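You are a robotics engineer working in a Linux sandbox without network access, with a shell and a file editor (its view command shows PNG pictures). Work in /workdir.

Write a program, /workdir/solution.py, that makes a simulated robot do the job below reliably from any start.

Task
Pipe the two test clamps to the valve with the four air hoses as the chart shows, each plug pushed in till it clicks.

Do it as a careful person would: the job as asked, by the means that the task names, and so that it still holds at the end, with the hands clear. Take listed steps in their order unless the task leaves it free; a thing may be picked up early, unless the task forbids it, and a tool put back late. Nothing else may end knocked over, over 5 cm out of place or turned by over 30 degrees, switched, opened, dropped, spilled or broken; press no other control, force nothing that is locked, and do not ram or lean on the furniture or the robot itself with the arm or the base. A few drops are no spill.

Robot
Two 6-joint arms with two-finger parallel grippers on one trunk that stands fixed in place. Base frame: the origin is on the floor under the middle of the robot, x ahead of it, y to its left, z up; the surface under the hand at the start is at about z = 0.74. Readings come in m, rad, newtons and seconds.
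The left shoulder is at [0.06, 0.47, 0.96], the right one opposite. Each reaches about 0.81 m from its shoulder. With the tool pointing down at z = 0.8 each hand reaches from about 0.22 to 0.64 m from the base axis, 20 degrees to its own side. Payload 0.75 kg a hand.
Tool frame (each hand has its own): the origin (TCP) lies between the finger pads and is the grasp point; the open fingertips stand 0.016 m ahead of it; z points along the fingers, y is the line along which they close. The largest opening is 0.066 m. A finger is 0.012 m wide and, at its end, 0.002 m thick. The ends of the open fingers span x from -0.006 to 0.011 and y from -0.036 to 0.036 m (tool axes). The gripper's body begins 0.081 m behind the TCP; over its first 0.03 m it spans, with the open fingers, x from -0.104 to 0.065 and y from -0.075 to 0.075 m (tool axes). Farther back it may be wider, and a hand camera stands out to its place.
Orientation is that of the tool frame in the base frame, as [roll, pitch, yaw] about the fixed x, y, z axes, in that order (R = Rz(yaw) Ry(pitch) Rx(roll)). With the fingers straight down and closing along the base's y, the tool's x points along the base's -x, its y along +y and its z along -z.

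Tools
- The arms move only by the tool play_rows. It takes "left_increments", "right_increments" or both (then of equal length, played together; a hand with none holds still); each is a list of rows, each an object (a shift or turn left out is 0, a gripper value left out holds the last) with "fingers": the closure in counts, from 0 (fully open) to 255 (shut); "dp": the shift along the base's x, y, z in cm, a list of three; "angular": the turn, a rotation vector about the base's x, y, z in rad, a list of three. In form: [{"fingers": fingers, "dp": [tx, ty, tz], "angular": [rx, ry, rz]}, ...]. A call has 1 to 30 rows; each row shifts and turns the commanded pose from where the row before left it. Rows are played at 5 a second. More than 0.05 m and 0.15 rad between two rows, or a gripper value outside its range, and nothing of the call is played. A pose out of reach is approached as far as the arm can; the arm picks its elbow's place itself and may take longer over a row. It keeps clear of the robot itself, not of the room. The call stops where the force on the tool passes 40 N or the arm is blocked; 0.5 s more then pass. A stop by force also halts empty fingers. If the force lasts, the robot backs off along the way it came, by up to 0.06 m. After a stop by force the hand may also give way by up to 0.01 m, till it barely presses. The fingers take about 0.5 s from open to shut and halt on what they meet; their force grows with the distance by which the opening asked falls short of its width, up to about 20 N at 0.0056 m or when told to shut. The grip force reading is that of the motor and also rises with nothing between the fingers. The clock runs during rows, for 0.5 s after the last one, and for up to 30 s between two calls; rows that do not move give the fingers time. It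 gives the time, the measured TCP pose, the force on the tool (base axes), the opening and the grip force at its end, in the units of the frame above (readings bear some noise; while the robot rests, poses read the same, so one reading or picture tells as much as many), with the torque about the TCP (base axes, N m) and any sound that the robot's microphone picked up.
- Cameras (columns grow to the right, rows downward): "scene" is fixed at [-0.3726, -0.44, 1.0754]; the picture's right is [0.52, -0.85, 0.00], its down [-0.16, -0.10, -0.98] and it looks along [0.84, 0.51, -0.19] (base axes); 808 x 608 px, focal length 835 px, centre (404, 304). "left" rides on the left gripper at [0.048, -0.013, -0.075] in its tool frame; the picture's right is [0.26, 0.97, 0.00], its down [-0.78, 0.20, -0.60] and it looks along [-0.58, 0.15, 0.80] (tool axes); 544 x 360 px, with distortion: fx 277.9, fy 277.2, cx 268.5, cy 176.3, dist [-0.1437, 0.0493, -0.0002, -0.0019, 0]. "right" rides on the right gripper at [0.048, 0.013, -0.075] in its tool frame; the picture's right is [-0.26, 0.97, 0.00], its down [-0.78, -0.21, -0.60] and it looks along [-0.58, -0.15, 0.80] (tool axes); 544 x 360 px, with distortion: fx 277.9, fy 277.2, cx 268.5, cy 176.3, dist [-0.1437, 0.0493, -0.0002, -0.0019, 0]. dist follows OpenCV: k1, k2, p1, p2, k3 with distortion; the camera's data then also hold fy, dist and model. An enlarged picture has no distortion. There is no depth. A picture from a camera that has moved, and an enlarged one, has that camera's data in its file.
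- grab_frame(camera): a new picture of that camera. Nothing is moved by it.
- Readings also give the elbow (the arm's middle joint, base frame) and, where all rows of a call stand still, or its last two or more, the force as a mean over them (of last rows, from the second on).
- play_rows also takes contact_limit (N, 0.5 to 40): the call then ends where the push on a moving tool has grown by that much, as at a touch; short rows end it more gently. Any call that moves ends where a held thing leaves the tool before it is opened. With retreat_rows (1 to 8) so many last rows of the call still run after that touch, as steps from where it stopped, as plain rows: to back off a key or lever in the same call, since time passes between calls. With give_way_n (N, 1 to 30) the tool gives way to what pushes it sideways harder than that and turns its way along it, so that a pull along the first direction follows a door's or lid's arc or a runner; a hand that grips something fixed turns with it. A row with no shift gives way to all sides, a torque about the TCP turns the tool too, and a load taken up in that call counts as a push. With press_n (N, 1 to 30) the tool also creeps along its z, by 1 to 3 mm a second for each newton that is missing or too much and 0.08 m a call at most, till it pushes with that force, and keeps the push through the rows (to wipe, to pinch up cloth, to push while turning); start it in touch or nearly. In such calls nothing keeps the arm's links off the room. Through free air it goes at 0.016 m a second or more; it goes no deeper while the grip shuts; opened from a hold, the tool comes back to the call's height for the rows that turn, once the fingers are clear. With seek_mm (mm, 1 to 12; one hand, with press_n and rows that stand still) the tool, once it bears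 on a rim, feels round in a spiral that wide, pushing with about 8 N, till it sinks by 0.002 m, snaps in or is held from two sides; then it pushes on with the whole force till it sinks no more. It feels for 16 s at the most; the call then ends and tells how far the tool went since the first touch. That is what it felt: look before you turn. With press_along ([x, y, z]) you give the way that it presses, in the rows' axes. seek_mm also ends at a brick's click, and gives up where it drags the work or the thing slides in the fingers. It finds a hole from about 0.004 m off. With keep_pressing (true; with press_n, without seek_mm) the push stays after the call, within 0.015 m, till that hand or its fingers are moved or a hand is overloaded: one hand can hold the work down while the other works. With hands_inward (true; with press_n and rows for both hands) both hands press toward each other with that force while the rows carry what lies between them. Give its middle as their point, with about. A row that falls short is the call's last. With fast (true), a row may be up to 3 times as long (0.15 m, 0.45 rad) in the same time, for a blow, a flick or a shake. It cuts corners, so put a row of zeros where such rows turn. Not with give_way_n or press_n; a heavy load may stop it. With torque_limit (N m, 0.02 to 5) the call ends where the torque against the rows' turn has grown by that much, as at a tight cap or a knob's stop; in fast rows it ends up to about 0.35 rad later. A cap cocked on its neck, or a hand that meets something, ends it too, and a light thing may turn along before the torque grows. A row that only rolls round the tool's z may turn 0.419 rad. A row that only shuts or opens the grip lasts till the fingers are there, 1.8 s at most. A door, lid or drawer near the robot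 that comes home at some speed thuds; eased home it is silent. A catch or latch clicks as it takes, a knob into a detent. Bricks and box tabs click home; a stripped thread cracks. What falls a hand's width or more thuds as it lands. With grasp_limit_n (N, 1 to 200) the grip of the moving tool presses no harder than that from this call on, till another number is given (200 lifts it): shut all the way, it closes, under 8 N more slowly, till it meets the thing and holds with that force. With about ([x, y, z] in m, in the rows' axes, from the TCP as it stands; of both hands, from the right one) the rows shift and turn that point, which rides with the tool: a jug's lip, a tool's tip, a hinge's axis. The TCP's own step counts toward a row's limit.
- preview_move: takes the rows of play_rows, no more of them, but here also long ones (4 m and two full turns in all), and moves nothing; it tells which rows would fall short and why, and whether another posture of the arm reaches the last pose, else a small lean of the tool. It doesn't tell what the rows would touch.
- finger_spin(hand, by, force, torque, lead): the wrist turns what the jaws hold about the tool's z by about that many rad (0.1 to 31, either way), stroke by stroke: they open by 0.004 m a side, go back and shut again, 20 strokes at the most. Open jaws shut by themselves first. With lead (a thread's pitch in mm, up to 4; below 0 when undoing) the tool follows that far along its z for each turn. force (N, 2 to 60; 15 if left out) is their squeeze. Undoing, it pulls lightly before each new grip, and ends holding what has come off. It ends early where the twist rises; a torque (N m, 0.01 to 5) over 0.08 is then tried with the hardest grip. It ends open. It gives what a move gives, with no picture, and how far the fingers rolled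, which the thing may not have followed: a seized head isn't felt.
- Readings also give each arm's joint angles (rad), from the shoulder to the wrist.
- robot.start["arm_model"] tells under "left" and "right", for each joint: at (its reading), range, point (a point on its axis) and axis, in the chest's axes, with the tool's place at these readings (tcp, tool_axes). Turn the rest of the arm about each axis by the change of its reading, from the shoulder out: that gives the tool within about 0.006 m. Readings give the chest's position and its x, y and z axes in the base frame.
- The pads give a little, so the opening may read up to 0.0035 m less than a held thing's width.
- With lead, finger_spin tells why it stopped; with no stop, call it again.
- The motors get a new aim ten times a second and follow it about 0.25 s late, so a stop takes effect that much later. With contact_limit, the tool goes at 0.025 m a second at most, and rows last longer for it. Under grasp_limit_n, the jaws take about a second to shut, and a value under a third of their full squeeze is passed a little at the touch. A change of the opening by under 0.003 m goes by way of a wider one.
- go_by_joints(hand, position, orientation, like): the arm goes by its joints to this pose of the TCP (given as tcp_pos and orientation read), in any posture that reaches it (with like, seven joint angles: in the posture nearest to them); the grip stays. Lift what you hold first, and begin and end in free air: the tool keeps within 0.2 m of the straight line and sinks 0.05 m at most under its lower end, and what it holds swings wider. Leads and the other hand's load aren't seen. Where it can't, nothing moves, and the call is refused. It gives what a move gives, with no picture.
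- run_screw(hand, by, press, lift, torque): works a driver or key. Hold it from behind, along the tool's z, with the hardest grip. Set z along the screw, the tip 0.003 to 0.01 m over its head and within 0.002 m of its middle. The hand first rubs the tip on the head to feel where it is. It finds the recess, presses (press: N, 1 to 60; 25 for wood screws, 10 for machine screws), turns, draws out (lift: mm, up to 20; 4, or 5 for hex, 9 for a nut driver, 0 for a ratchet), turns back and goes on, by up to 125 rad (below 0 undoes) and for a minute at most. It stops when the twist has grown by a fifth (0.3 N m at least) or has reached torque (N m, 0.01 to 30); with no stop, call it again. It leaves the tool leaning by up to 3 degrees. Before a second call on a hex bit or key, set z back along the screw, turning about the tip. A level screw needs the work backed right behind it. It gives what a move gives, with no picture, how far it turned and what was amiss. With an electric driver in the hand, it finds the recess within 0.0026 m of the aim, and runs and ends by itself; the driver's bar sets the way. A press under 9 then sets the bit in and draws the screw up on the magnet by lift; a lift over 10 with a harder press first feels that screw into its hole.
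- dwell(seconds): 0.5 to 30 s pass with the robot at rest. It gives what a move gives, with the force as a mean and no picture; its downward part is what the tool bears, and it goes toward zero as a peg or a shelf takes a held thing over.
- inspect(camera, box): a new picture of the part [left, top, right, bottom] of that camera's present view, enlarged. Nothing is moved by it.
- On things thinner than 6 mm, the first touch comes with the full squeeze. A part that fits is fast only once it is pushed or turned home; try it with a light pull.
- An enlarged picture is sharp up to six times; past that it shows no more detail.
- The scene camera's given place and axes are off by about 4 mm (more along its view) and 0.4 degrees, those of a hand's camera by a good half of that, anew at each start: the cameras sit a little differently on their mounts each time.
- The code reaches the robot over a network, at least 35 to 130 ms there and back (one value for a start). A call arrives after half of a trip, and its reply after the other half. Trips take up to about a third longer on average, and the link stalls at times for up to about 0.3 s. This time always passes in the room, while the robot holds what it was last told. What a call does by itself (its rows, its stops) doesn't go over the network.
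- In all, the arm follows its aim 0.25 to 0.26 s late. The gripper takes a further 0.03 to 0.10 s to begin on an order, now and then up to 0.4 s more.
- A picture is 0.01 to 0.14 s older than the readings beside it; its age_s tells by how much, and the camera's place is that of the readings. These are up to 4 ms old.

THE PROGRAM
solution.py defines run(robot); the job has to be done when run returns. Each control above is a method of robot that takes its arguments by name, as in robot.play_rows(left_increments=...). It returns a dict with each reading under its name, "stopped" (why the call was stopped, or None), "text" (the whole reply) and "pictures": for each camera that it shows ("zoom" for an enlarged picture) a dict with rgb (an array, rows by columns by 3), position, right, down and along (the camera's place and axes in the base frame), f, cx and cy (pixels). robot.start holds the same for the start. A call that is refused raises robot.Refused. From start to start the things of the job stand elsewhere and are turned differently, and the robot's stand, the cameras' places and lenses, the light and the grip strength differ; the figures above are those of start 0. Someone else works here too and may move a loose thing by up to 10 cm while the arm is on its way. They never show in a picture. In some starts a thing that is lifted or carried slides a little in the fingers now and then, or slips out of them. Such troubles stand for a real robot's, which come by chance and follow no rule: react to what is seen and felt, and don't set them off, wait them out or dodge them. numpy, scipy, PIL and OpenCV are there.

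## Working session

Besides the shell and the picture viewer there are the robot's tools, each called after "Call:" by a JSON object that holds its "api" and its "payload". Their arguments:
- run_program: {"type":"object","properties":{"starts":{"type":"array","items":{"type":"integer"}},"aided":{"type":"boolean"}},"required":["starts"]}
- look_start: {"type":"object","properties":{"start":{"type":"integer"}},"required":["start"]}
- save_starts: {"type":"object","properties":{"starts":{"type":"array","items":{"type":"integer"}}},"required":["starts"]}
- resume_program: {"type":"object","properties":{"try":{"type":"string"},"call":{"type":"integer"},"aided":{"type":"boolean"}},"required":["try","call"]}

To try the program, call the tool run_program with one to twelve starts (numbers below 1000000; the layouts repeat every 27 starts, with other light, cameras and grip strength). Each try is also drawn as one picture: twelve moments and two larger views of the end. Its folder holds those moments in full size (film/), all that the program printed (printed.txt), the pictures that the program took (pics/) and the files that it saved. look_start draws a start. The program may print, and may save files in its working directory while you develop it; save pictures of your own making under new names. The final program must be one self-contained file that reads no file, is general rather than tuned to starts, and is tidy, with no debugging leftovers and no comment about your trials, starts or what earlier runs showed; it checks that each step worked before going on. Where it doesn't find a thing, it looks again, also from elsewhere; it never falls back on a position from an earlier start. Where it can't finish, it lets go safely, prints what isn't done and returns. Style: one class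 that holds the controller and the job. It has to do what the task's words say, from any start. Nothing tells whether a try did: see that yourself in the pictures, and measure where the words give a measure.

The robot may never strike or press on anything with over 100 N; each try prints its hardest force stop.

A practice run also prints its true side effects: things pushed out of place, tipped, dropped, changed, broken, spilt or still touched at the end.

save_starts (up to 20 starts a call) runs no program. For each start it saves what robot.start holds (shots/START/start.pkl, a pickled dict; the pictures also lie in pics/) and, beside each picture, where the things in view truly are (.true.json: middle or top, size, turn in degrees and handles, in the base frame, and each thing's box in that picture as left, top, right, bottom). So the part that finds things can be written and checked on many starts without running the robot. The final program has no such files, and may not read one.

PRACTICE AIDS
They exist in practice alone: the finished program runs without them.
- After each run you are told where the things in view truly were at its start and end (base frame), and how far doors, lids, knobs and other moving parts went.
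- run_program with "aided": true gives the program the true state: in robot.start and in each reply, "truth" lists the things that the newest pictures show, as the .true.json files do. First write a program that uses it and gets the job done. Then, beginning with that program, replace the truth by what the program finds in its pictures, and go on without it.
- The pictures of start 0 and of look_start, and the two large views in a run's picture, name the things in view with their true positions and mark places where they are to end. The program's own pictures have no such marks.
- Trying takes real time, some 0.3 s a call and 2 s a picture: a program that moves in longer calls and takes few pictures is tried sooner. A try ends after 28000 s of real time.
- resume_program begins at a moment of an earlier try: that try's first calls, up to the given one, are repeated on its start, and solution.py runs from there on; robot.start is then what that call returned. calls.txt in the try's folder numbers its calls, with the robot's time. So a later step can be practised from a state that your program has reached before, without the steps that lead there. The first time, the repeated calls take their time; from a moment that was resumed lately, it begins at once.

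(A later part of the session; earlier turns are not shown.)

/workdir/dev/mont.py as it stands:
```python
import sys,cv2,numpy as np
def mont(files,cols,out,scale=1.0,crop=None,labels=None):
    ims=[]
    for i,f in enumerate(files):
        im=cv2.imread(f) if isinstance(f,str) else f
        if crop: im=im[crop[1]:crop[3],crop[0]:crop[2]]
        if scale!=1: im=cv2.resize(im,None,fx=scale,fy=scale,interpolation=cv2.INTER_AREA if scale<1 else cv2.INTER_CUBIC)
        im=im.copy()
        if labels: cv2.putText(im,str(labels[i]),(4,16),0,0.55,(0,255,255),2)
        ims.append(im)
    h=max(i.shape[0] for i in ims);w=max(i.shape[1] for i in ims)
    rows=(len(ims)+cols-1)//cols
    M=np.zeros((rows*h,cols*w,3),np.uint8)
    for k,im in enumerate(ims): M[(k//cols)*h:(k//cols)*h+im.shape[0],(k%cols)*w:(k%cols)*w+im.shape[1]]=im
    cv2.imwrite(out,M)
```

```bash
cd /workdir; sed -n 640,1100p prog.py
```

```text
            ways = np.array(list(product([0], [TILT], [0, -8, 8, -15, 15])))
        else:
            ways = np.array(list(product([0, 180], [0, TILT], [0, -10, 10, -20, 20])))
        grips = []
        for spot in spots:
            forward, sideways = along(spot.heading), along(spot.heading + 90)
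            beyond = np.arange(0.003, 0.0135, 0.001)
            offsets = np.multiply.outer([1, -1], spot.radius + beyond)[..., None, None] * sideways
            taken = sample(scene.things, spot.place[:2] + offsets + np.linspace(-0.008, 0.008, 9)[:, None] * forward)
            room = np.where(taken.mean(-1) > 0.2, beyond, beyond[-1]).min(-1)
            fingers = spot.radius + np.clip(room / 2 - 0.001, 0.0015, 0.005)
            crowding = np.clip((0.009 - room) / 0.006, 0, 1).sum() * 3

            poses = np.c_[np.zeros((len(ways), 3)), ways + [spot.heading, 0, 0]]
            axes = tool_axes(poses)
            height = spot.place[2] - spot.radius + (abs(axes[:, 2]) @ [0.006, fingers.mean(), FINGERTIP])
            depth = (spot.place[2] - height - 0.002 * axes[:, 2, 0]) / axes[:, 2, 2]
            poses[:, :3] = spot.place - 0.002 * axes[:, :, 0] - depth[:, None] * axes[:, :, 2]
            poses[:, :2] += sideways * (fingers[0] - fingers[1]) / 2
            possible = (self.overreach(arm, poses) < 0) & ~self.collides(poses) & ~self.collides(drawn_back(poses, 0.05))
            costs = crowding + (ways[:, 2] / 15) ** 2 + (spot.radius == HOSE_RADIUS) * (1 + ways[:, 1] / 40)
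            grips += [SimpleNamespace(arm=arm, spot=spot, pose=pose, opening=fingers.sum(), cost=cost, to_insert=to_insert)
                      for pose, cost in zip(poses[possible], costs[possible])]
        return sorted(grips, key=lambda grip: grip.cost)

    def look_closely(self, grip, colour):
        """The grip as it has to be, seen from just above it."""
        view = self.top_view(self.picture(grip.arm, HOVER))
        scene = self.scene([view], colour)
        spots = scene.plugs if grip.spot.radius == SLEEVE_RADIUS else scene.bits
        spots = [spot for spot in spots if length(spot.place - grip.spot.place) < 0.04]
        if grip.spot.radius == SLEEVE_RADIUS:
            for plug in spots:
                self.measure_lying(view, plug)
        grips = [other for other in self.grips(grip.arm, scene, spots, grip.to_insert)
                 if abs(wrap(other.pose[3] - grip.pose[3])) < 60]
        if not grips:
            raise RuntimeError(f"no hold on the {colour} hose where it was seen")
        return min(grips, key=lambda other: other.cost + length(other.spot.place - grip.spot.place) / 0.01
                   + length(other.pose[4:] - grip.pose[4:]) / 8)

    def touch_down(self, arm, pose):
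        """Comes down along the fingers in short steps till their tips touch the bench."""
        for distance in (0.036, 0.026, 0.018, 0.012, 0.008, 0.005, 0.002, -0.001, -0.004, -0.007):
            sag, force = arm.sag, arm.force[2]
            self.move(arm, drawn_back(pose, distance))
            if distance < 0.015 and arm.force[2] > force + 6:
                arm.sag = sag
                self.move(arm, drawn_back(self.pose(arm), 0.001))
                return

    def take(self, grip, colour):
        """Comes down over the spot till the fingertips touch the bench, and shuts the fingers."""
        arm = grip.arm
        self.tried_spots.append(grip.spot.place)
        self.move(arm, drawn_back(grip.pose, 0.13), pace=0.035)
        self.set_fingers(arm, 0.027)
        for _ in range(3):
            self.move(arm, drawn_back(grip.pose, 0.05))
            planned, grip = grip, self.look_closely(grip, colour)
            if length(grip.pose[:3] - planned.pose[:3]) < 0.014 and abs(wrap(grip.pose[3:] - planned.pose[3:])).max() < 12:
                break
        self.set_fingers(arm, grip.opening)
        self.touch_down(arm, grip.pose)
        self.set_fingers(arm, 0)
        arm.taken_from = self.pose(arm)
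        self.check_hold(arm, grip.spot.radius)
        self.move(arm, drawn_back(arm.taken_from, 0.04))
        self.check_hold(arm, grip.spot.radius)
        self.tried_spots.pop()
        return grip

    @staticmethod
    def check_hold(arm, radius):
        if not -0.0035 < arm.gap - 2 * radius < 0.001:
            raise RuntimeError(f"the {arm.name} fingers do not hold what they should")

    @staticmethod
    def over_bench(pose):
        """The nearest pose in which a hand can turn freely in front of the rig."""
        return np.r_[min(pose[0], -0.09), pose[1], max(pose[2], 0.065), pose[3:]]

    def let_go(self, arm):
        self.set_fingers(arm, max(arm.gap, 0.004) + 0.01)
        arm.taken_from = None
        self.move(arm, drawn_back(self.pose(arm), 0.03))
        self.move(arm, drawn_back(self.pose(arm), 0.1))
        self.set_fingers(arm, FULL_OPENING)

    def plan_tow(self, scene, end):
        """The grip and goal that leave the end of the hose best placed for the arm that fits it."""
        def beyond(values, limit):
            return 100 * np.maximum(values - limit, 0)

        arm, side = scene.arm, scene.arm.side
        goals = np.array(list(product(np.arange(-0.07, self.edge + 0.05, -0.02), np.arange(-0.15, 0.58, 0.02) * side)))
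        clearance = cv2.distanceTransform((~scene.others).astype(np.uint8), cv2.DIST_L2, 5) / 1000
        spots = [spot for spot in scene.plugs + scene.bits if length(spot.place - end.place) > 0.035]
        heading, ones = heading_of(end.place[:2] - goals), np.ones(len(goals))
        best = (np.inf, None, None)
        for grip in [grip for each in self.arms for grip in self.grips(each, scene, spots, False)]:
            to_end = (end.place - grip.spot.place)[:2]
            trail = length(to_end)
            rest = max(HOSE_LENGTH - trail, 0)
            landing = goals + trail * along(heading)
            picks = np.c_[landing, 0.016 * ones, heading, TILT * ones, 0 * ones]
            flip = 180 * (along(grip.pose[3]) @ to_end < 0)
            drops = np.c_[goals, (grip.pose[2] + 0.003) * ones, heading + flip, grip.pose[4] * ones, 0 * ones]
            cost = (grip.cost + (grip.arm is not arm) + 2 * length(goals - grip.spot.place[:2])
                    + 2 * sum(length(grip.spot.place - tried) < 0.025 for tried in self.tried_spots)
                    + beyond(self.overreach(arm, picks), -0.04)
                    + beyond(landing[:, 0], -0.08) / 4 + beyond(self.edge - landing[:, 0], -0.05)
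                    + beyond(-goals[:, 0], 0.11) / 5
                    + beyond(-sample(clearance, landing), -0.035) / 2 + beyond(-sample(clearance, goals), -0.03) / 3)
            possible = (length(end.place[:2] - goals) > trail + 0.04) & (self.overreach(grip.arm, drops) < 0)
            if scene.anchors:
                slack = max(rest - 0.08, length(grip.spot.place - scene.anchors[0]))
                possible &= length(goals - scene.anchors[0][:2]) < slack
            else:
                lead = goals - min(rest, 0.2) * along(heading)
                cost += (6 * min(rest, trail) + beyond(-side * landing[:, 1], -0.09) / 2 + beyond(side * lead[:, 1], 0.6)
                         + beyond(self.edge - lead[:, 0], -0.08) + beyond(lead[:, 0], -0.04) / 3)
            choice = np.where(possible, cost, np.inf).argmin()
            if possible[choice] and cost[choice] < best[0]:
                best = (cost[choice], grip, drops[choice])
        if best[1] is None:
            raise RuntimeError(f"the {scene.colour} hose offers no hold")
        return best[1:]

    def tow(self, scene, end):
        """Drags the hose so that its end trails to a free place within its arm's reach."""
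        grip, goal = self.plan_tow(scene, end)
        arm = self.take(grip, scene.colour).arm
        back = np.r_[0.05 * along(heading_of(end.place - goal[:3])), 0]
        self.move(arm, self.over_bench(self.pose(arm)), self.over_bench(shifted(goal, back)), goal)
        self.let_go(arm)

    # ---- Plugging in ----

    def measure_held(self, arm, colour, expected, last):
        """Where the plug is in the fingers ([x, y, z, tilt, skew]) and where the port is."""
        view = self.picture(arm, SLIT)
        maps = self.material_maps(view, colour)

        def parts(x):
            return plug_parts(view.tcp + view.tool @ x[:3], view.tool @ plug_axis(x)) + port_parts(x[5:])

        spread = np.array([0.004, 0.0015, 0.001, 4, 1, 0.003, 0.003, 0.003])
        return fit_outline(view, maps, parts, last, expected, spread)[0]

    @staticmethod
    def in_line(layout, roll, distance):
        """The pose that has the plug on the port's axis with its tip this far before the port."""
        pose = np.array([0, 0, 0, 0, layout[3], roll], float)
        pose[:3] = layout[5:] - [distance, 0, 0] - tool_axes(pose) @ (layout[:3] + NOSE * plug_axis(layout))
        return pose

    def line_up(self, arm, colour, expected, layout, roll):
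        for distance in (0.033, 0.027, 0.022, 0.018, 0.014, 0.011, 0.008, 0.006, 0.004):
            self.move(arm, self.in_line(layout, roll, distance))
            if distance in (0.027, 0.018):
                layout = self.measure_held(arm, colour, expected, layout)
        return layout

    def push(self, arm, mouth):
        """Pushes along the port's axis, ever harder, till the plug clicks home."""
        free, force, depth = arm.force[0], 0, self.pose(arm)[0] - mouth[0]
        self.heard = ""
        while "snap" not in self.heard and depth < 0.02 and force < (10 if depth < 0.005 else 40):
            before = depth
            if force:
                self.press(arm, mouth, force)
            else:
                self.move(arm, shifted(mouth, [depth + 0.002, 0, 0]), learn=False)
            depth, resistance = self.pose(arm)[0] - mouth[0], free - arm.force[0]
            if depth - before < 0.001 or (not force and resistance > 3):
                force += 3
            if resistance > 26:
                break
        if "snap" in self.heard:
            self.press(arm, mouth, min(force, 12))
        self.aim(arm, [arm.q + arm.sag])
        return "snap" in self.heard

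    def plug_in(self, grip, colour, name):
        arm, port = self.take(grip, colour).arm, PORTS[name]
        layout = expected = np.r_[0.002, 0, 0.0103, TILT, 0, port]
        rolls = -arm.side * np.arange(0, 31, 5)
        roll = next((r for r in rolls if self.overreach(arm, self.in_line(layout, r, -0.03)) < 0), rolls[-1])
        self.move(arm, self.over_bench(self.pose(arm)), self.over_bench(self.in_line(layout, roll, 0.055)),
                  self.in_line(layout, roll, 0.04))
        for _ in range(3):
            self.check_hold(arm, SLEEVE_RADIUS)
            layout = self.line_up(arm, colour, expected, layout, roll)
            if self.push(arm, self.in_line(layout, roll, 0)):
                self.fitted.append((colour, name))
                self.tries[colour] = 0
                self.add_obstacle(-0.04, port[1], SLEEVE_RADIUS, port[2] + SLEEVE_RADIUS)
                self.let_go(arm)
                return
        raise RuntimeError(f"the {colour} plug does not click into {name}")

    # ---- The job ----

    def recover(self):
        """Lays back what a hand still holds and lifts both hands clear."""
        for arm in self.arms:
            if arm.taken_from is not None and arm.gap > 0.002 and self.pose(arm)[2] > 0.03:
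                above = drawn_back(arm.taken_from, 0.04)
                self.move(arm, shifted(self.pose(arm), [-0.03, 0, 0]), self.over_bench(self.pose(arm)),
                          self.over_bench(above), above, drawn_back(arm.taken_from, 0.003))
            if self.pose(arm)[2] < 0.1:
                self.let_go(arm)
            self.set_fingers(arm, FULL_OPENING)

    def next_step(self, views):
        """The colour, method and arguments of the most promising step, or None.

        First each hose is brought over to the side of its arm, then its inner end goes in.
        """
        options = []
        for colour in COLOURS:
            steps = [step for step in CHART if step[0] == colour and step not in self.fitted]
            scene = self.scene(views, colour) if steps else None
            end = scene and self.loose_end(scene)
            if not end:
                continue
            tries = self.tries[colour]
            grips = self.grips(scene.arm, scene, [end], True) if end.radius == SLEEVE_RADIUS else []
            astray = not scene.anchors and (scene.arm.side * end.place[1] < 0.04 - 0.02 * tries
                                            or any(plug.place[0] < self.edge + 0.02 for plug in scene.plugs))
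            rank = 2 * tries + CHART.index(steps[0]) / 2
            if astray:
                options.append((rank - 6, colour, self.tow, (scene, end)))
            elif grips and grips[0].cost < 2.5 + tries / 2:
                options.append((rank + grips[0].cost, colour, self.plug_in, (grips[0], *steps[0])))
            else:
                options.append((rank + 5, colour, self.tow, (scene, end)))
        return min(options, key=lambda option: option[0])[1:] if options else None

    def attempt(self, step, *arguments):
        try:
            step(*arguments)
            return True
        except RuntimeError as setback:
            print(f"Setback: {setback}.")
            self.recover()

    def work(self):
        self.find_rig()
        self.pipe()

    def pipe(self):
        setbacks = 0
        for _ in range(ROUNDS):
            if len(self.fitted) == len(CHART):
                break
            choice = self.next_step(self.overview(setbacks))
            if choice:
                colour, step, arguments = choice
                self.tries[colour] += 1
            if not choice or not self.attempt(step, *arguments):
                setbacks += 1
        for arm in self.arms:
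            self.park(arm)


def run(robot):
    Piping(robot).work()
```

```bash
cd /workdir; cat dev/tracer.py dev/sm.py dev/lg.py dev/vm.py dev/vw.py; ls; ls runs | tail -12; ls runs/017_start0 | head -80; python3 dev/sm.py 017
```

```text
"""dev harness: runs prog.Piping with logging, overlays, snapshots"""
import sys,os,time,pickle,traceback,importlib
sys.path[:0]=['/workdir','/workdir/dev']
import prog
from prog import *
np.set_printoptions(precision=1,suppress=True,linewidth=220)
BG={'blue':(255,80,0),'black':(0,0,0),'green':(0,170,0),'red':(0,0,255),'brass':(0,200,255)}
MM=np.array([1000,1000,1000,1,1,1])
def px(p): return (int((p[1]-GRID[0,0,1])*1000),int((p[0]-GRID[0,0,0])*1000))
class Rec:
    def __init__(s,robot,n=0): s._r=robot; s.start=robot.start; s.Refused=robot.Refused; s.log=[]; s.n=n; s.truth=[]; s.rgb=None
    def __getattr__(s,k):
        f=getattr(s._r,k)
        def g(**kw):
            r=f(**kw); s.n+=1
            if r.get('pictures'): s.rgb=list(r['pictures'].values())[0]['rgb']; s.truth=r.get('truth') or []
            t=r.get('text','')
            for l in t.split('\n'):
                if 'heard' in l: P('   HEARD',l)
            if r.get('stopped'): P('   STOPPED',r['stopped'])
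            return r
        return g
OUT=None; RB=None
def P(*a):
    if OUT: print(f'[{RB.n}]',*a,file=OUT,flush=True)
def overlay(view,parts,col,im):
    k=im.shape[1]/view.light.shape[1]
    for m,pts in parts:
        cv2.polylines(im,[cv2.convexHull(np.rint(((project(view,pts)+.5)*k-.5)*16).astype(np.int32))],True,col,1,cv2.LINE_AA,4)
_fit=prog.fit_outline
def fit(view,maps,parts_of,start,*a,**k):
    r=_fit(view,maps,parts_of,start,*a,**k); x=r[0]
    if OUT:
        im=np.ascontiguousarray(view.rgb[...,::-1]); overlay(view,parts_of(start),(0,255,255),im); overlay(view,parts_of(x),(255,0,255),im)
        cv2.putText(im,'%.2f'%r[1],(480,20),0,.6,(255,255,255),2); cv2.imwrite(f'v{RB.n:04d}_fit.jpg',im)
    return r
prog.fit_outline=fit
class T(Piping):
    def picture(s,arm,*a,**k):
        v=super().picture(arm,*a,**k); v.rgb=s.robot.rgb; v.n=s.robot.n; v.truth=s.robot.truth
        pickle.dump(v if 0 else dict(q=v.q,gap=v.gap,arm=arm.name,lens=v.lens,tcp=v.tcp,tool=v.tool,place=v.place,axes=v.axes,bench=arm.bench,eye=arm.eye,eye_axes=arm.eye_axes,truth=v.truth,origin=s.origin,frame=s.frame,rgb=v.rgb),open(f'view{v.n:04d}.pkl','wb'))
        return v
    def true_plugs(s,view,colour):
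        return [((np.array(t['centre'])-s.origin)@s.frame,t['yaw']+90) for t in view.truth if t['name']==colour+' hose plug']
    def find_rig(s):
        super().find_rig(); P('rig',s.origin*1000,heading_of(s.frame[:,0]).round(1),'edge',s.edge,[np.degrees(a.offset) for a in s.arms],[np.round(a.bench,2) for a in s.arms])
    def draw(s,views):
        im=np.full(GRID.shape,150,np.uint8); known=np.zeros(GRID.shape[:2],bool)
        for v in views:
            f=v.seen&~known; im[f]=255
            for n in v.masks: im[f&v.masks[n]]=BG[n]
            known|=v.seen
        return im
    def overview(s,*a):
        s.snap(); P('ROUND t',round(s.reply['time']),'fitted',len(s.fitted)); V=super().overview(*a); s._im=s.draw(V); s._imn=s.robot.n; s.save(); return V
    def save(s): cv2.imwrite(f'v{s._imn:04d}_top.png',s._im[::-1,::-1][40:])
    def scene(s,views,colour,*a,**k):
        S=super().scene(views,colour,*a,**k)
        im=s._im if len(views)>1 else s.draw(views)
        for p in S.plugs: cv2.line(im,px(p.place),px(p.place[:2]+.05*along(p.heading)),(255,0,255),2)
        for p in S.bits: cv2.circle(im,px(p.place),1,(0,255,255),-1)
        if len(views)>1: s.save()
        else: cv2.imwrite(f'v{s.robot.n:04d}_near.png',im[::-1,::-1])
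        P('  scene',colour,len(views),[(np.round(p.place[:2]*1000),int(p.heading),round(float(p.score),2)) for p in S.plugs],len(S.bits),'| true',list({(*np.round(p[:3]*1000).astype(int).tolist(),int(wrap(h))) for v in views for p,h in s.true_plugs(v,colour)}))
        return S
    def plan_tow(s,*a,**k):
        t=time.time(); r=super().plan_tow(*a,**k); g,goal=r[:2]
        P('  tow plan',g.arm.name,'r',g.spot.radius,g.pose*MM,'open',round(g.opening*1000),'cost',round(g.cost,2),'->',goal*MM,round(time.time()-t,1))
        cv2.arrowedLine(s._im,px(g.pose),px(goal),(0,120,255),2,tipLength=.05); s.save(); return r
    def look_closely(s,*a,**k):
        g=super().look_closely(*a,**k); P('  close',g.pose*MM,'open',round(g.opening*1000),'cost',round(g.cost,2)); return g
    def take(s,grip,*a,**k):
        cv2.circle(s._im,px(grip.pose),16,(0,120,255),2); s.save(); P(' take',grip.arm.name,grip.spot.radius,grip.pose*MM,'cost',round(grip.cost,2)); g=super().take(grip,*a,**k)
        P('  taken err',(grip.arm.taken_from-g.pose)*MM,'gap',round(grip.arm.gap*1000,1)); return g
    def measure_held(s,arm,*a,**k):
        t=time.time(); r=super().measure_held(arm,*a,**k); P('  held',r[:5]*[1000,1000,1000,1,1],'port',r[5:]*1000,'pose',s.pose(arm)*MM,'gap',round(arm.gap*1000,1),round(time.time()-t,1)); return r
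    def aim(s,arm,aims,*a,**k):
        super().aim(arm,aims,*a,**k)
        if getattr(s,'_verbose',0): P('     ',(s.pose(arm)-s.unwound(arm,s._ref))*MM,'F',arm.force,'gap',round(arm.gap*1000,1))
    def verbose(s,f,*a,**k):
        s._verbose=1
        try: return f(*a,**k)
        finally: s._verbose=0
    def touch_down(s,arm,pose,*a,**k):
        s._ref=pose; n=s.robot.n; r=super().touch_down(arm,pose,*a,**k); P('  down in',s.robot.n-n); return r
    def push(s,arm,mouth,*a,**k):
        s._ref=mouth; P('  push from',(s.pose(arm)-mouth)*MM,'mouth',mouth*MM,'F',arm.force); r=s.verbose(super().push,arm,mouth,*a,**k); P('  pushed',r); return r
    def let_go(s,arm,*a,**k):
        P('  let go',arm.name,s.pose(arm)*MM,'gap',round(arm.gap*1000,1)); super().let_go(arm,*a,**k)
    def recover(s):
        P('  RECOVER',repr(sys.exc_info()[1])); super().recover()
    def attempt(s,step,*a):
        P('ATTEMPT',step.__name__,[getattr(x,'colour',x) for x in a if isinstance(x,str) or hasattr(x,'anchors')]); return super().attempt(step,*a)
    def snap(s):
        d={k:v for k,v in s.__dict__.items() if k not in('robot','sightings','_im')}; d['reply']={k:v for k,v in d['reply'].items() if k!='pictures'}
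        pickle.dump(d,open(f'snap{s.robot.n}.pkl','wb'))
def main(robot,script=None,resume=None):
    global OUT,RB
    OUT=open('out.txt','w'); RB=Rec(robot,resume[1] if resume else 0); t0=time.time()
    try:
        if resume:
            C=T.__new__(T); C.__dict__.update(pickle.load(open(f'/workdir/runs/{resume[0]}/snap{resume[1]}.pkl','rb'))); C.robot=RB; C.sightings=[]
            for a in C.arms: a.__dict__.setdefault('load',np.zeros(6))
        else: C=T(RB)
        script(C) if script else C.work()
        P('END fitted',C.fitted,'t',C.reply['time'],'real',round(time.time()-t0)); print('fitted',len(C.fitted))
    except BaseException:
        P(traceback.format_exc()); print(traceback.format_exc()[-600:])
import sys,glob,re
# one-line story per run
for run in sorted(glob.glob('/workdir/runs/'+sys.argv[1]+'*'),key=lambda r:int(r.split('start')[-1])):
    o=[]; last=''
    for l in open(run+'/out.txt'):
        m=re.match(r'\[(\d+)\]',l); n=m.group(1) if m else ''
        m=re.search(r"ATTEMPT (\w+) \[(.*)\]",l)
        if m: a=m.group(2).replace("'",'').split(', '); o.append(f"{n}:"+('~'+a[0] if m.group(1)=='tow' else a[-1].replace(' ','')))
        m=re.match(r"\[\d+\]       \[ *(\S+).*F \[ *(\S+)",l)
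        if m: last=m.groups()
        if 'HEARD' in l: o.append('(%d,%d)'%tuple(round(float(x)) for x in last) if 'snap' in l and 0 else '' if 'snap' in l else '<'+l.split('heard:')[-1].strip()+'>')
        if 'pushed' in l: o.append(('' if 'True' in l else 'FAIL')+'(%d,%d)'%tuple(round(float(x)) for x in last))
        if 'RECOVER' in l: o.append('!'+l.split('Error')[-1].strip()[6:70])
        if 'END' in l: o.append('END '+str(l.count('('))+' '+l.split(']')[-1].strip())
        if 'Error' in l and 'RECOVER' not in l: o.append(l.strip()[:100])
    print(run.split('/')[-1],' '.join(x for x in o if x))
import sys,glob,re
# compact log: lg.py run [from to] [v]
for run in sorted(glob.glob('/workdir/runs/'+sys.argv[1]+'*' if '_' not in sys.argv[1] else '/workdir/runs/'+sys.argv[1])):
    print('==',run.split('/')[-1]); a,b=(int(sys.argv[2]),int(sys.argv[3])) if len(sys.argv)>3 else (0,99999); verbose='v' in sys.argv[2:]; last=None; n=0
    for l in open(run+'/out.txt'):
        m=re.match(r'\[(\d+)\]',l); n=int(m.group(1)) if m else n
        if not a<=n<=b: continue
        l=re.sub(r' +',' ',l.rstrip().replace('array(','').replace('np.complex64','')).replace('[ ','[').replace(' ]',']').replace('. ',' ').replace('.]',']').replace(']),','],').replace('.,',',')
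        if not verbose:
            if re.match(r'\[\d+\] \[',l): last=l; continue
            if ' scene ' in l or 'down in' in l: continue
            if last and ('HEARD' in l or 'pushed' in l): print(last); last=None
        print(l[:200])
import sys,glob,os; sys.path.insert(0,'/workdir/dev')
from mont import mont
import cv2
# vm.py run pattern [slice] cols width
run=sys.argv[1]; run=sorted(glob.glob('/workdir/runs/'+run+'*'))[-1]
fs=sorted(glob.glob(run+'/'+sys.argv[2]))
sel=eval('fs'+sys.argv[3]) if sys.argv[3].startswith('[') else [f for f in fs if ''.join(c for c in os.path.basename(f) if c.isdigit()).lstrip('0') in sys.argv[3].split(',')]
cols=int(sys.argv[4]); w=int(sys.argv[5]); ims=[]
for f in sel:
    im=cv2.imread(f); k=w/im.shape[1]; ims.append(cv2.resize(im,None,fx=k,fy=k,interpolation=cv2.INTER_AREA))
mont(ims,cols,'/workdir/tmp/p1.png',1,None,[os.path.basename(f)[:-4] for f in sel])
import sys,glob,pickle; sys.path[:0]=['/workdir','/workdir/dev']
from prog import *
from mont import mont
np.set_printoptions(precision=1,suppress=True,linewidth=220)
def rundir(r): return sorted(glob.glob('/workdir/runs/'+r+'*'))[-1]
def state(run,n=None):
    fs=sorted(glob.glob(rundir(run)+'/snap*.pkl'),key=lambda f:int(f.split('snap')[-1][:-4]))
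    if n is not None: fs=[f for f in fs if int(f.split('snap')[-1][:-4])<=n] or fs[:1]
    C=Piping.__new__(Piping); C.__dict__.update(pickle.load(open(fs[-1],'rb'))); C.sightings=[]; return C
def view(C,run,n,bench=None):
    d=pickle.load(open(rundir(run)+f'/view{n:04d}.pkl','rb')); arm=C.arms[d['arm']=='right']
    red, green, blue = np.moveaxis(np.log(blur(d["rgb"], 0.6) + 10), -1, 0)
    v=SimpleNamespace(**{**d,'arm':arm},light=(red+green+blue)/3,tint=red-green+1j*(blue-green)-(d['bench'] if bench is None else bench),n=n)
    return v
def views(run): return [int(f[-8:-4]) for f in sorted(glob.glob(rundir(run)+'/view*.pkl'))]
__pycache__
dev
pics
prog.py
runs
shots
solution.py
src
start0
tmp
015_start0
015_start1
015_start2
015_start3
016_start1
016_start2
017_start0
017_start1
017_start2
017_start3
017_start4
017_start5
calls.txt
film
film.png
out.txt
pics
printed.txt
snap107.pkl
snap134.pkl
snap149.pkl
snap177.pkl
snap203.pkl
snap231.pkl
snap257.pkl
snap28.pkl
snap310.pkl
snap391.pkl
snap446.pkl
snap472.pkl
snap54.pkl
snap543.pkl
snap570.pkl
snap622.pkl
snap675.pkl
snap690.pkl
snap743.pkl
snap81.pkl
snap824.pkl
snap882.pkl
snap910.pkl
snap927.pkl
solution.py
v0032_top.png
v0036_near.png
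v0059_top.png
v0063_fit.jpg
v0063_near.png
v0086_top.png
v0090_fit.jpg
v0090_near.png
v0112_top.png
v0116_fit.jpg
v0116_near.png
v0139_top.png
v0143_near.png
v0155_top.png
v0159_fit.jpg
v0159_near.png
v0182_top.png
v0186_fit.jpg
v0186_near.png
v0208_top.png
v0212_near.png
v0236_top.png
v0240_fit.jpg
v0240_near.png
v0262_top.png
v0266_fit.jpg
v0266_near.png
v0282_fit.jpg
v0285_fit.jpg
v0315_top.png
v0319_fit.jpg
v0319_near.png
v0335_fit.jpg
v0338_fit.jpg
v0352_fit.jpg
v0355_fit.jpg
v0369_fit.jpg
v0372_fit.jpg
v0397_top.png
v0401_fit.jpg
v0401_near.png
v0417_fit.jpg
v0420_fit.jpg
v0451_top.png
v0455_fit.jpg
v0455_near.png
v0477_top.png
v0481_fit.jpg
v0481_near.png
017_start0 32:~blue 59:~black 86:~red 112:~green 139:~blue !old on the blue hose where it was seen') 155:~black 182:~green 208:~blue 236:~green 262:B2 (14,-6) 315:BELTSHUT FAIL(-3,2) FAIL(-3,2) FAIL(3,1) !red plug does not click into BELT SHUT') 397:B1 (15,0) 451:~blue 477:BELTSHUT FAIL(-2,0) (15,-3) 548:~black 575:SILLOPEN (14,-7) 627:A1 (16,-4) 680:SILLSHUT !old on the blue hose where it was seen') 696:SILLSHUT (15,0) 748:A2 FAIL(1,2) FAIL(-1,6) FAIL(1,2) !green plug does not click into A2') 830:A2 (17,0) 887:~green !right fingers do not hold what they should') 917:~green !right arm was stopped: stopped in row 3 (right hand): the force  934:~green !green hose offers no hold') END 7 t 1051.9 real 1421
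017_start1 32:~blue 59:~black 86:~red 113:~green 140:B1 (15,0) 193:B2 FAIL(0,4) FAIL(0,1) (14,1) 279:BELTSHUT FAIL(2,2) (15,-1) 349:A2 FAIL(1,-2) FAIL(2,-5) (14,2) 441:BELTOPEN (15,-4) 492:~blue 519:A1 (15,2) 573:SILLOPEN FAIL(10,1) FAIL(-2,-1) FAIL(8,-6) !black plug does not click into SILL OPEN') 671:SILLSHUT FAIL(1,-1) (14,-2) 743:SILLOPEN (16,1) END 8 t 768.3 real 1167
017_start2 32:~blue 60:~black 87:~red 113:~green 140:~black 167:~green 193:~black <thud, thud> 221:B2 (15,6) 274:B1 (16,-2) 330:A2 (14,4) 383:BELTSHUT (15,-6) 430:~black !left fingers do not hold what they should') 461:~green !right fingers do not hold what they should') 494:~black !left fingers do not hold what they should') 525:~green !right fingers do not hold what they should') 556:~black !left fingers do not hold what they should') 587:~green !right fingers do not hold what they should') 618:~black !left fingers do not hold what they should') 649:~green !right fingers do not hold what they should') 681:~black !left fingers do not hold what they should') 710:~green !right fingers do not hold what they should') 742:~black !left fingers do not hold what they should') 772:~green !right fingers do not hold what they should') 803:~black !left fingers do not hold what they should') END 4 t 1061.3 real 1254
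017_start3 32:~blue 59:~black 85:~red 111:~green 138:~red 165:~green 191:A1 FAIL(2,3) FAIL(2,3) FAIL(1,3) !blue plug does not click into A1') 277:B1 FAIL(-3,1) (12,5) 344:~blue 370:SILLOPEN (12,1) 421:B2 (15,-6) 473:BELTSHUT FAIL(2,3) FAIL(-2,0) FAIL(-2,0) !red plug does not click into BELT SHUT') 554:A2 (16,4) 607:BELTSHUT !old on the red hose where it was seen') 623:A1 (14,7) 673:SILLSHUT (14,-1) 724:BELTSHUT FAIL(1,3) (15,-4) 792:~green !right arm was stopped: stopped in row 5 (right hand): the held t 821:~green !old on the green hose where it was seen') 835:BELTOPEN !right arm was stopped: stopped in row 24 (right hand): the force raise RuntimeError(f"the {arm.name} arm was stopped: {self.reply['stopped']}") RuntimeError: the right arm was stopped: stopped in row 24 (right hand): the force on the tool passe !ECOVER',repr(sys.exc_info()[1])); super().recover()
017_start4 32:~blue 59:~black 86:~red 112:~green 139:A1 !left fingers do not hold what they should') 162:A1 (14,-2) 213:B1 (15,-1) 268:SILLOPEN (15,-1) 319:B2 FAIL(0,4) (14,1) 388:BELTSHUT (13,-5) 439:A2 (14,0) 493:BELTOPEN FAIL(-1,2) FAIL(1,-3) FAIL(-1,-2) !green plug does not click into BELT OPEN') 575:BELTOPEN (14,4) 628:~blue !left fingers do not hold what they should') 657:~blue 686:~blue !old on the blue hose where it was seen') 704:~blue !old on the blue hose where it was seen') 722:~blue !old on the blue hose where it was seen') 736:~blue !blue hose offers no hold') 752:~blue !old on the blue hose where it was seen') END 7 t 903.8 real 1204
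017_start5 32:~blue 58:~black 84:~red 111:~green !old on the green hose where it was seen') 127:~green !right fingers do not hold what they should') 156:~green !right arm was stopped: stopped in row 26 (right hand): the force raise RuntimeError(f"the {arm.name} arm was stopped: {self.reply['stopped']}") RuntimeError: the right arm was stopped: stopped in row 26 (right hand): the force on the tool passe !ECOVER',repr(sys.exc_info()[1])); super().recover()
```

```bash
cd /workdir; python3 dev/vm.py 017_start0 'v*top.png' '[:24]' 4 480; cp tmp/p1.png tmp/a.png; python3 dev/vm.py 017_start2 'v*top.png' '[:12]' 4 480; cp tmp/p1.png tmp/b.png
```

```text
(no output)
```

View /workdir/runs/017_start1/film.png

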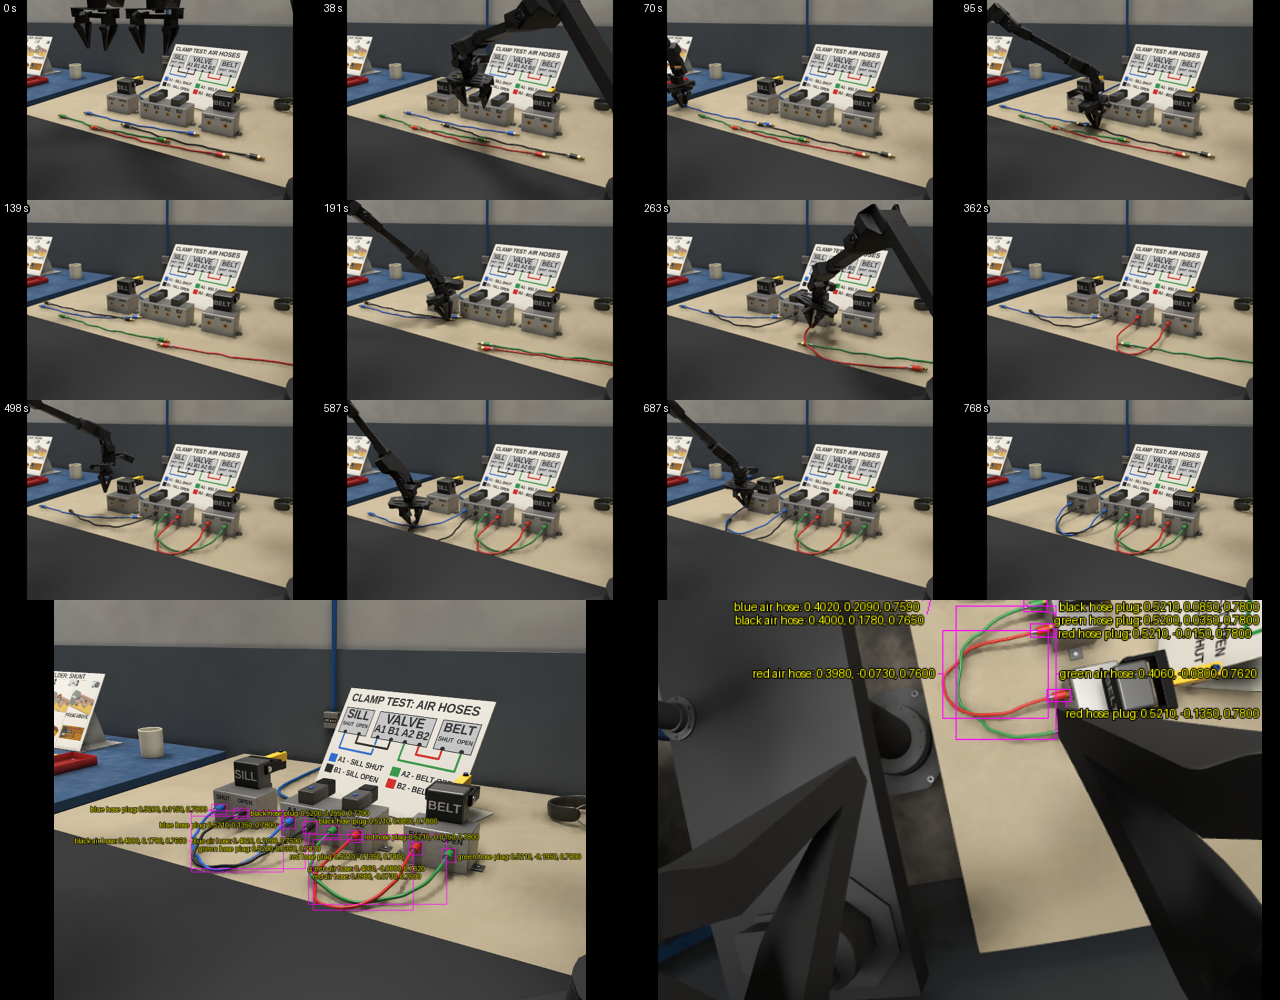

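View /workdir/tmp/a.png

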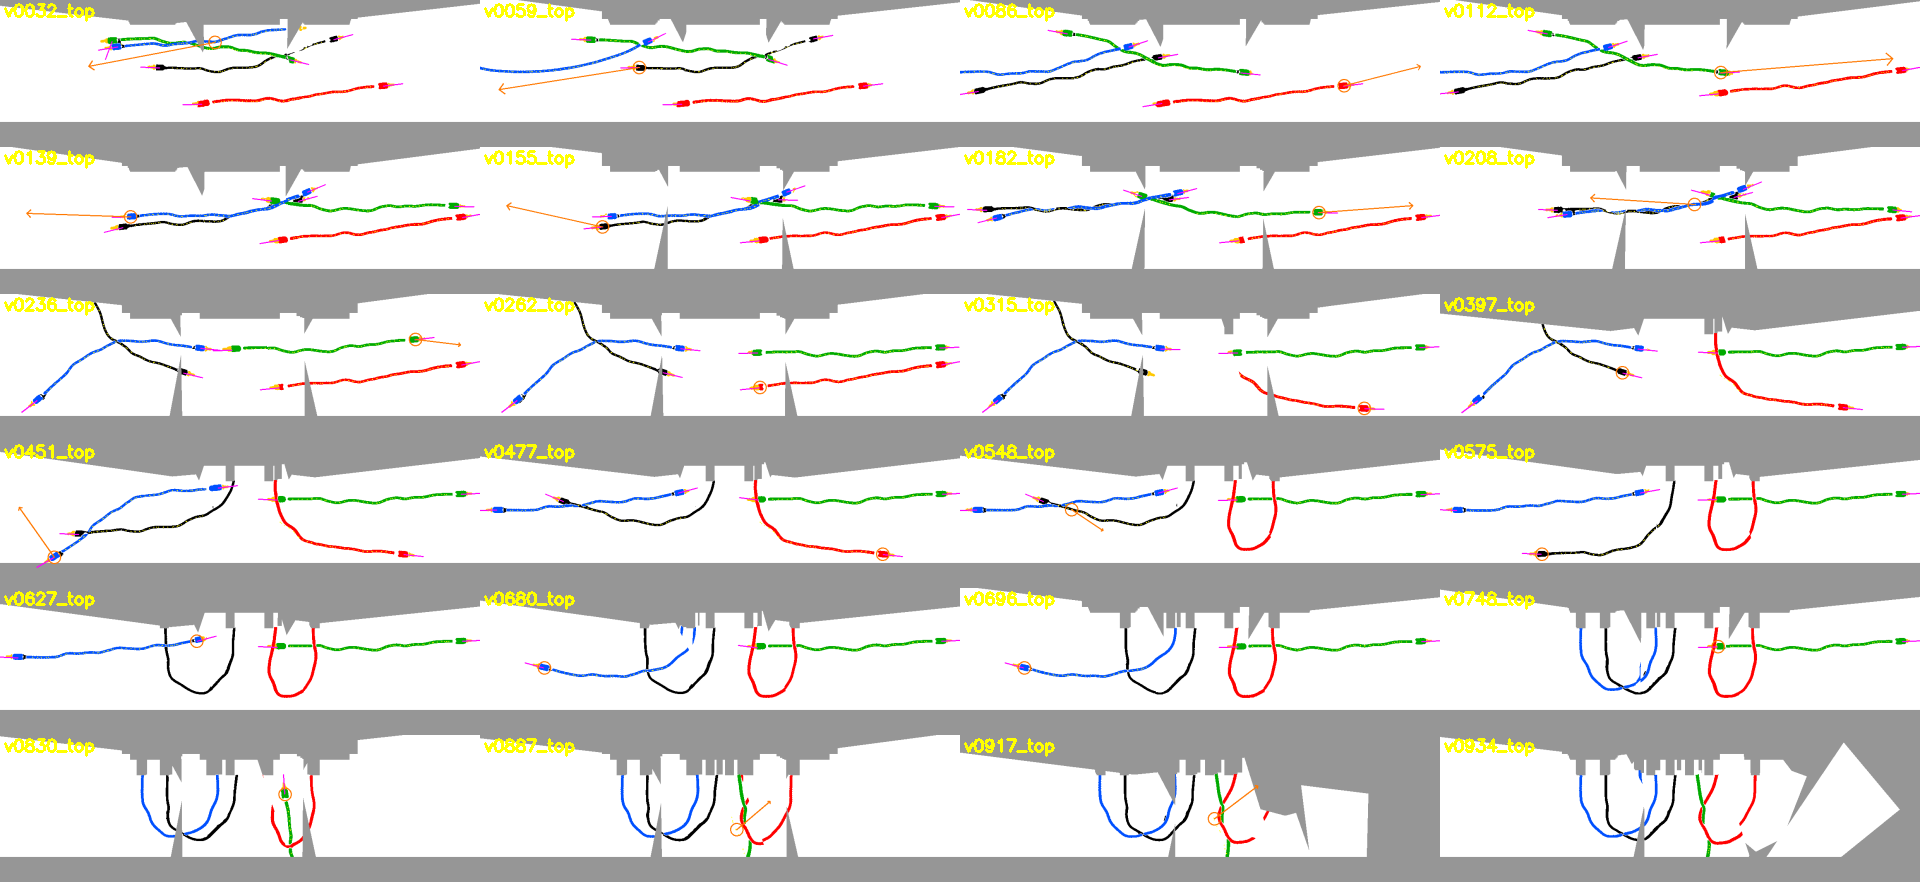

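View /workdir/tmp/b.png

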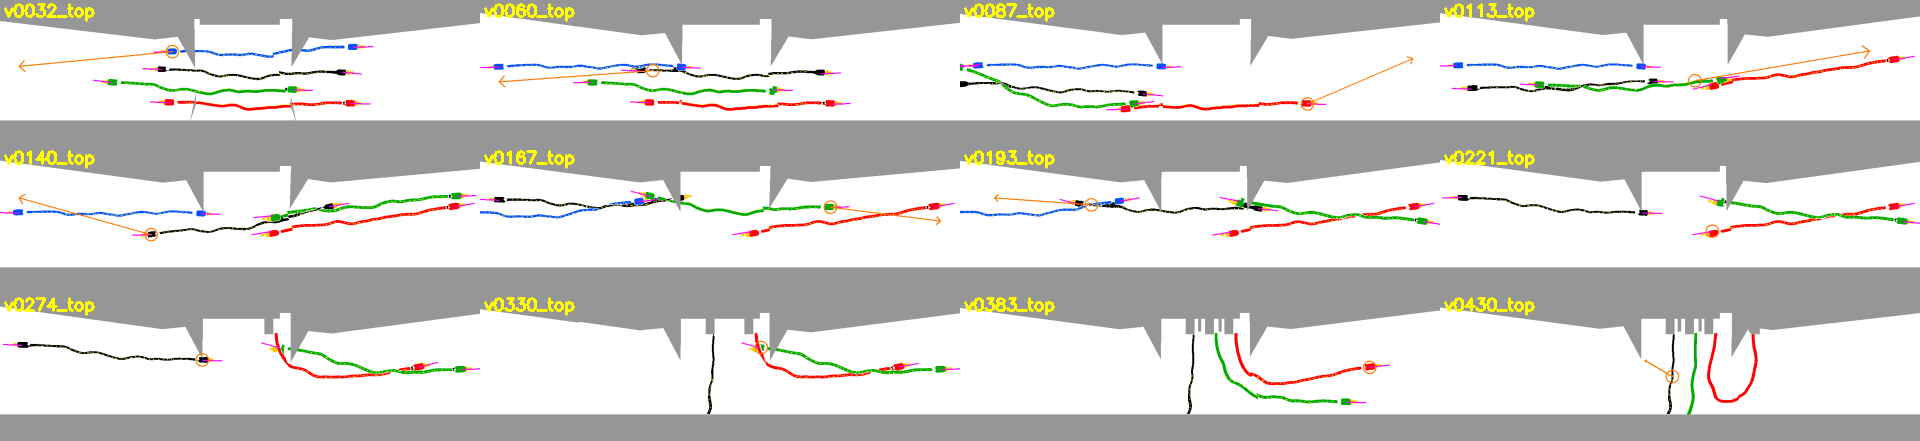

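```bash
cd /workdir; python3 dev/lg.py 017_start0 315 396 v | cut -c1-170 | head -90
```

```text
== 017_start0
[315] scene blue 4 [([-214, 522], 128, 1.89), ([-81, 101], -92, 1.83)] 51 | true [(-76, 103, 8, 84), (-213, 527, 8, -48)]
[315] scene black 4 [] 45 | true [(206, 385, 8, 2), (-139, 146, 8, -107)]
[315] scene red 4 [([-235, -426], -92, 1.94)] 38 | true [(-12, -73, 40, 0), (-227, -428, 8, -94)]
[315] scene green 4 [([-91, -98], 92, 1.5), ([-77, -568], -88, 1.5)] 57 | true [(-85, -95, 8, 91), (-70, -571, 7, -88)]
[315] ATTEMPT plug_in ['red', 'BELT SHUT']
[315] take right 0.0075 [-235 -424.6 17.1 -92 20 0] cost 0.0
[319] scene red 1 [([-231, -425], -96, 1.56)] 0 | true [(-227, -428, 8, -94)]
[319] close [-228.9 -418.7 17.1 -93.5 20 0] open 25 cost 0.0
[329] down in 9
[331] taken err [6.4 3.7 6.4 -0.2 -0.5 1.7] gap 13.7
[335] held [2.7 -1.5 11.5 20.8 1.1] port [-1.6 -193 41.4] pose [-61.2 -191.2 51.2 0.7 20.3 0.3] gap 13.7 1.6
[338] held [2.4 -1.5 12 19.5 1.6] port [-1.4 -192.9 41.1] pose [-52.9 -192.4 54.3 0 20.6 -0.1] gap 13.7 1.5
[343] push from [-3.8 1.4 0.8 0 0.5 -0.1] mouth [-35.1 -192.3 53.2 0 19.5 0] F [-4.2 -3.2 2.2]
[344] [-2.4 0.8 0.1 -0.2 -0.1 0.1] F [-5.8 -3 1.5] gap 13.7
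[345] [-2.2 0.7 -1.5 -0.2 -0.4 -0] F [-6.7 -4.5 2.9] gap 13.7
[346] [-2.1 0.5 -1.7 0 -0.5 0] F [-6.2 -0 0.8] gap 13.7
[347] [-2 0.3 -1.8 0.1 -0.5 -0.1] F [-10.3 -2.1 0.9] gap 13.7
[348] [-1.7 0.3 -1.6 -0.1 -0.4 -0.1] F [-12.9 -1.4 1.1] gap 13.7
[349] [-2.6 0.6 -1.6 -0.3 -0.5 -0.2] F [1.8 2.9 -0.9] gap 13.7
[349] pushed False
[352] held [3 -1.5 11.3 16.5 1] port [-1.2 -193 40.9] pose [-65.4 -194.1 51.7 -0.4 19.3 -0.1] gap 13.7 1.6
[355] held [3 -1.5 11.3 16.3 1] port [-1.8 -193.1 41.4] pose [-51 -192 53 -0 16.4 -0] gap 13.7 1.4
[360] push from [-4 -0.2 -1.1 -0.1 -0.1 -0.2] mouth [-34.1 -192.2 53 0 16.3 0] F [-4.8 -3.5 1.6]
[361] [-2.8 -0.5 -0.1 0.1 -0.4 -0] F [-4.9 -2.4 -0.2] gap 13.7
[362] [-2.7 -0.5 -0.2 0.1 -0.4 -0] F [-6.3 -3.5 2.4] gap 13.7
[363] [-2.6 -0.5 -0.3 0.2 -0.4 -0.1] F [-6.1 -1.3 2.1] gap 13.7
[364] [-2.5 -0.5 -0.4 0.1 -0.4 -0] F [-8.7 -1.1 1.6] gap 13.7
[365] [-2.3 -0.6 -0.5 0.3 -0.4 -0] F [-14.2 -3.6 1.6] gap 13.7
[366] [-2.9 -0.2 -0.6 0.4 -0.6 -0] F [2.4 1.4 -1.2] gap 13.7
[366] pushed False
[369] held [3.1 -1.5 11.2 15.1 0.9] port [-1.9 -193.1 41.2] pose [-63.2 -192.1 52.1 0.2 16.1 -0] gap 13.7 1.6
[372] held [3 -1.5 11.3 14.9 0.8] port [-1.8 -193.2 41.5] pose [-51.2 -191.2 52.8 -0.1 15.5 0.3] gap 13.7 1.5
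[377] push from [-3.3 0.6 0.3 0 -0 0] mouth [-33.8 -192.1 53.2 0 14.9 0] F [-3.9 -3.1 2]
[378] [-2.3 -0.2 0.2 -0.1 -0 -0.1] F [-5 -2.8 0.8] gap 13.7
[379] [-1.4 0.3 0.9 0.1 0.1 0] F [-6.5 -2 2.7] gap 13.7
[380] [0.8 0.6 1.4 0.4 0.3 0.2] F [-7.1 -1.3 -0.3] gap 13.9
[381] [1.8 1.1 0.9 0.2 0.2 0.2] F [-11.2 -3 1] gap 13.7
[382] [2.4 1.1 0.4 0.2 0.1 0.1] F [-12.4 -3.4 1.7] gap 13.7
[383] [2.7 1 0.4 0.3 0.1 0] F [-14.1 -2.9 1.8] gap 13.7
[384] [3.3 1 0.4 0.5 0.1 -0.2] F [0.6 -1.6 -2.2] gap 13.7
[384] pushed False
[384] RECOVER RuntimeError('the red plug does not click into BELT SHUT')
[386] let go right [-219.8 -412.4 32.4 -93.3 20.8 2.5] gap 13.7
[391] ROUND t 470 fitted 1
```

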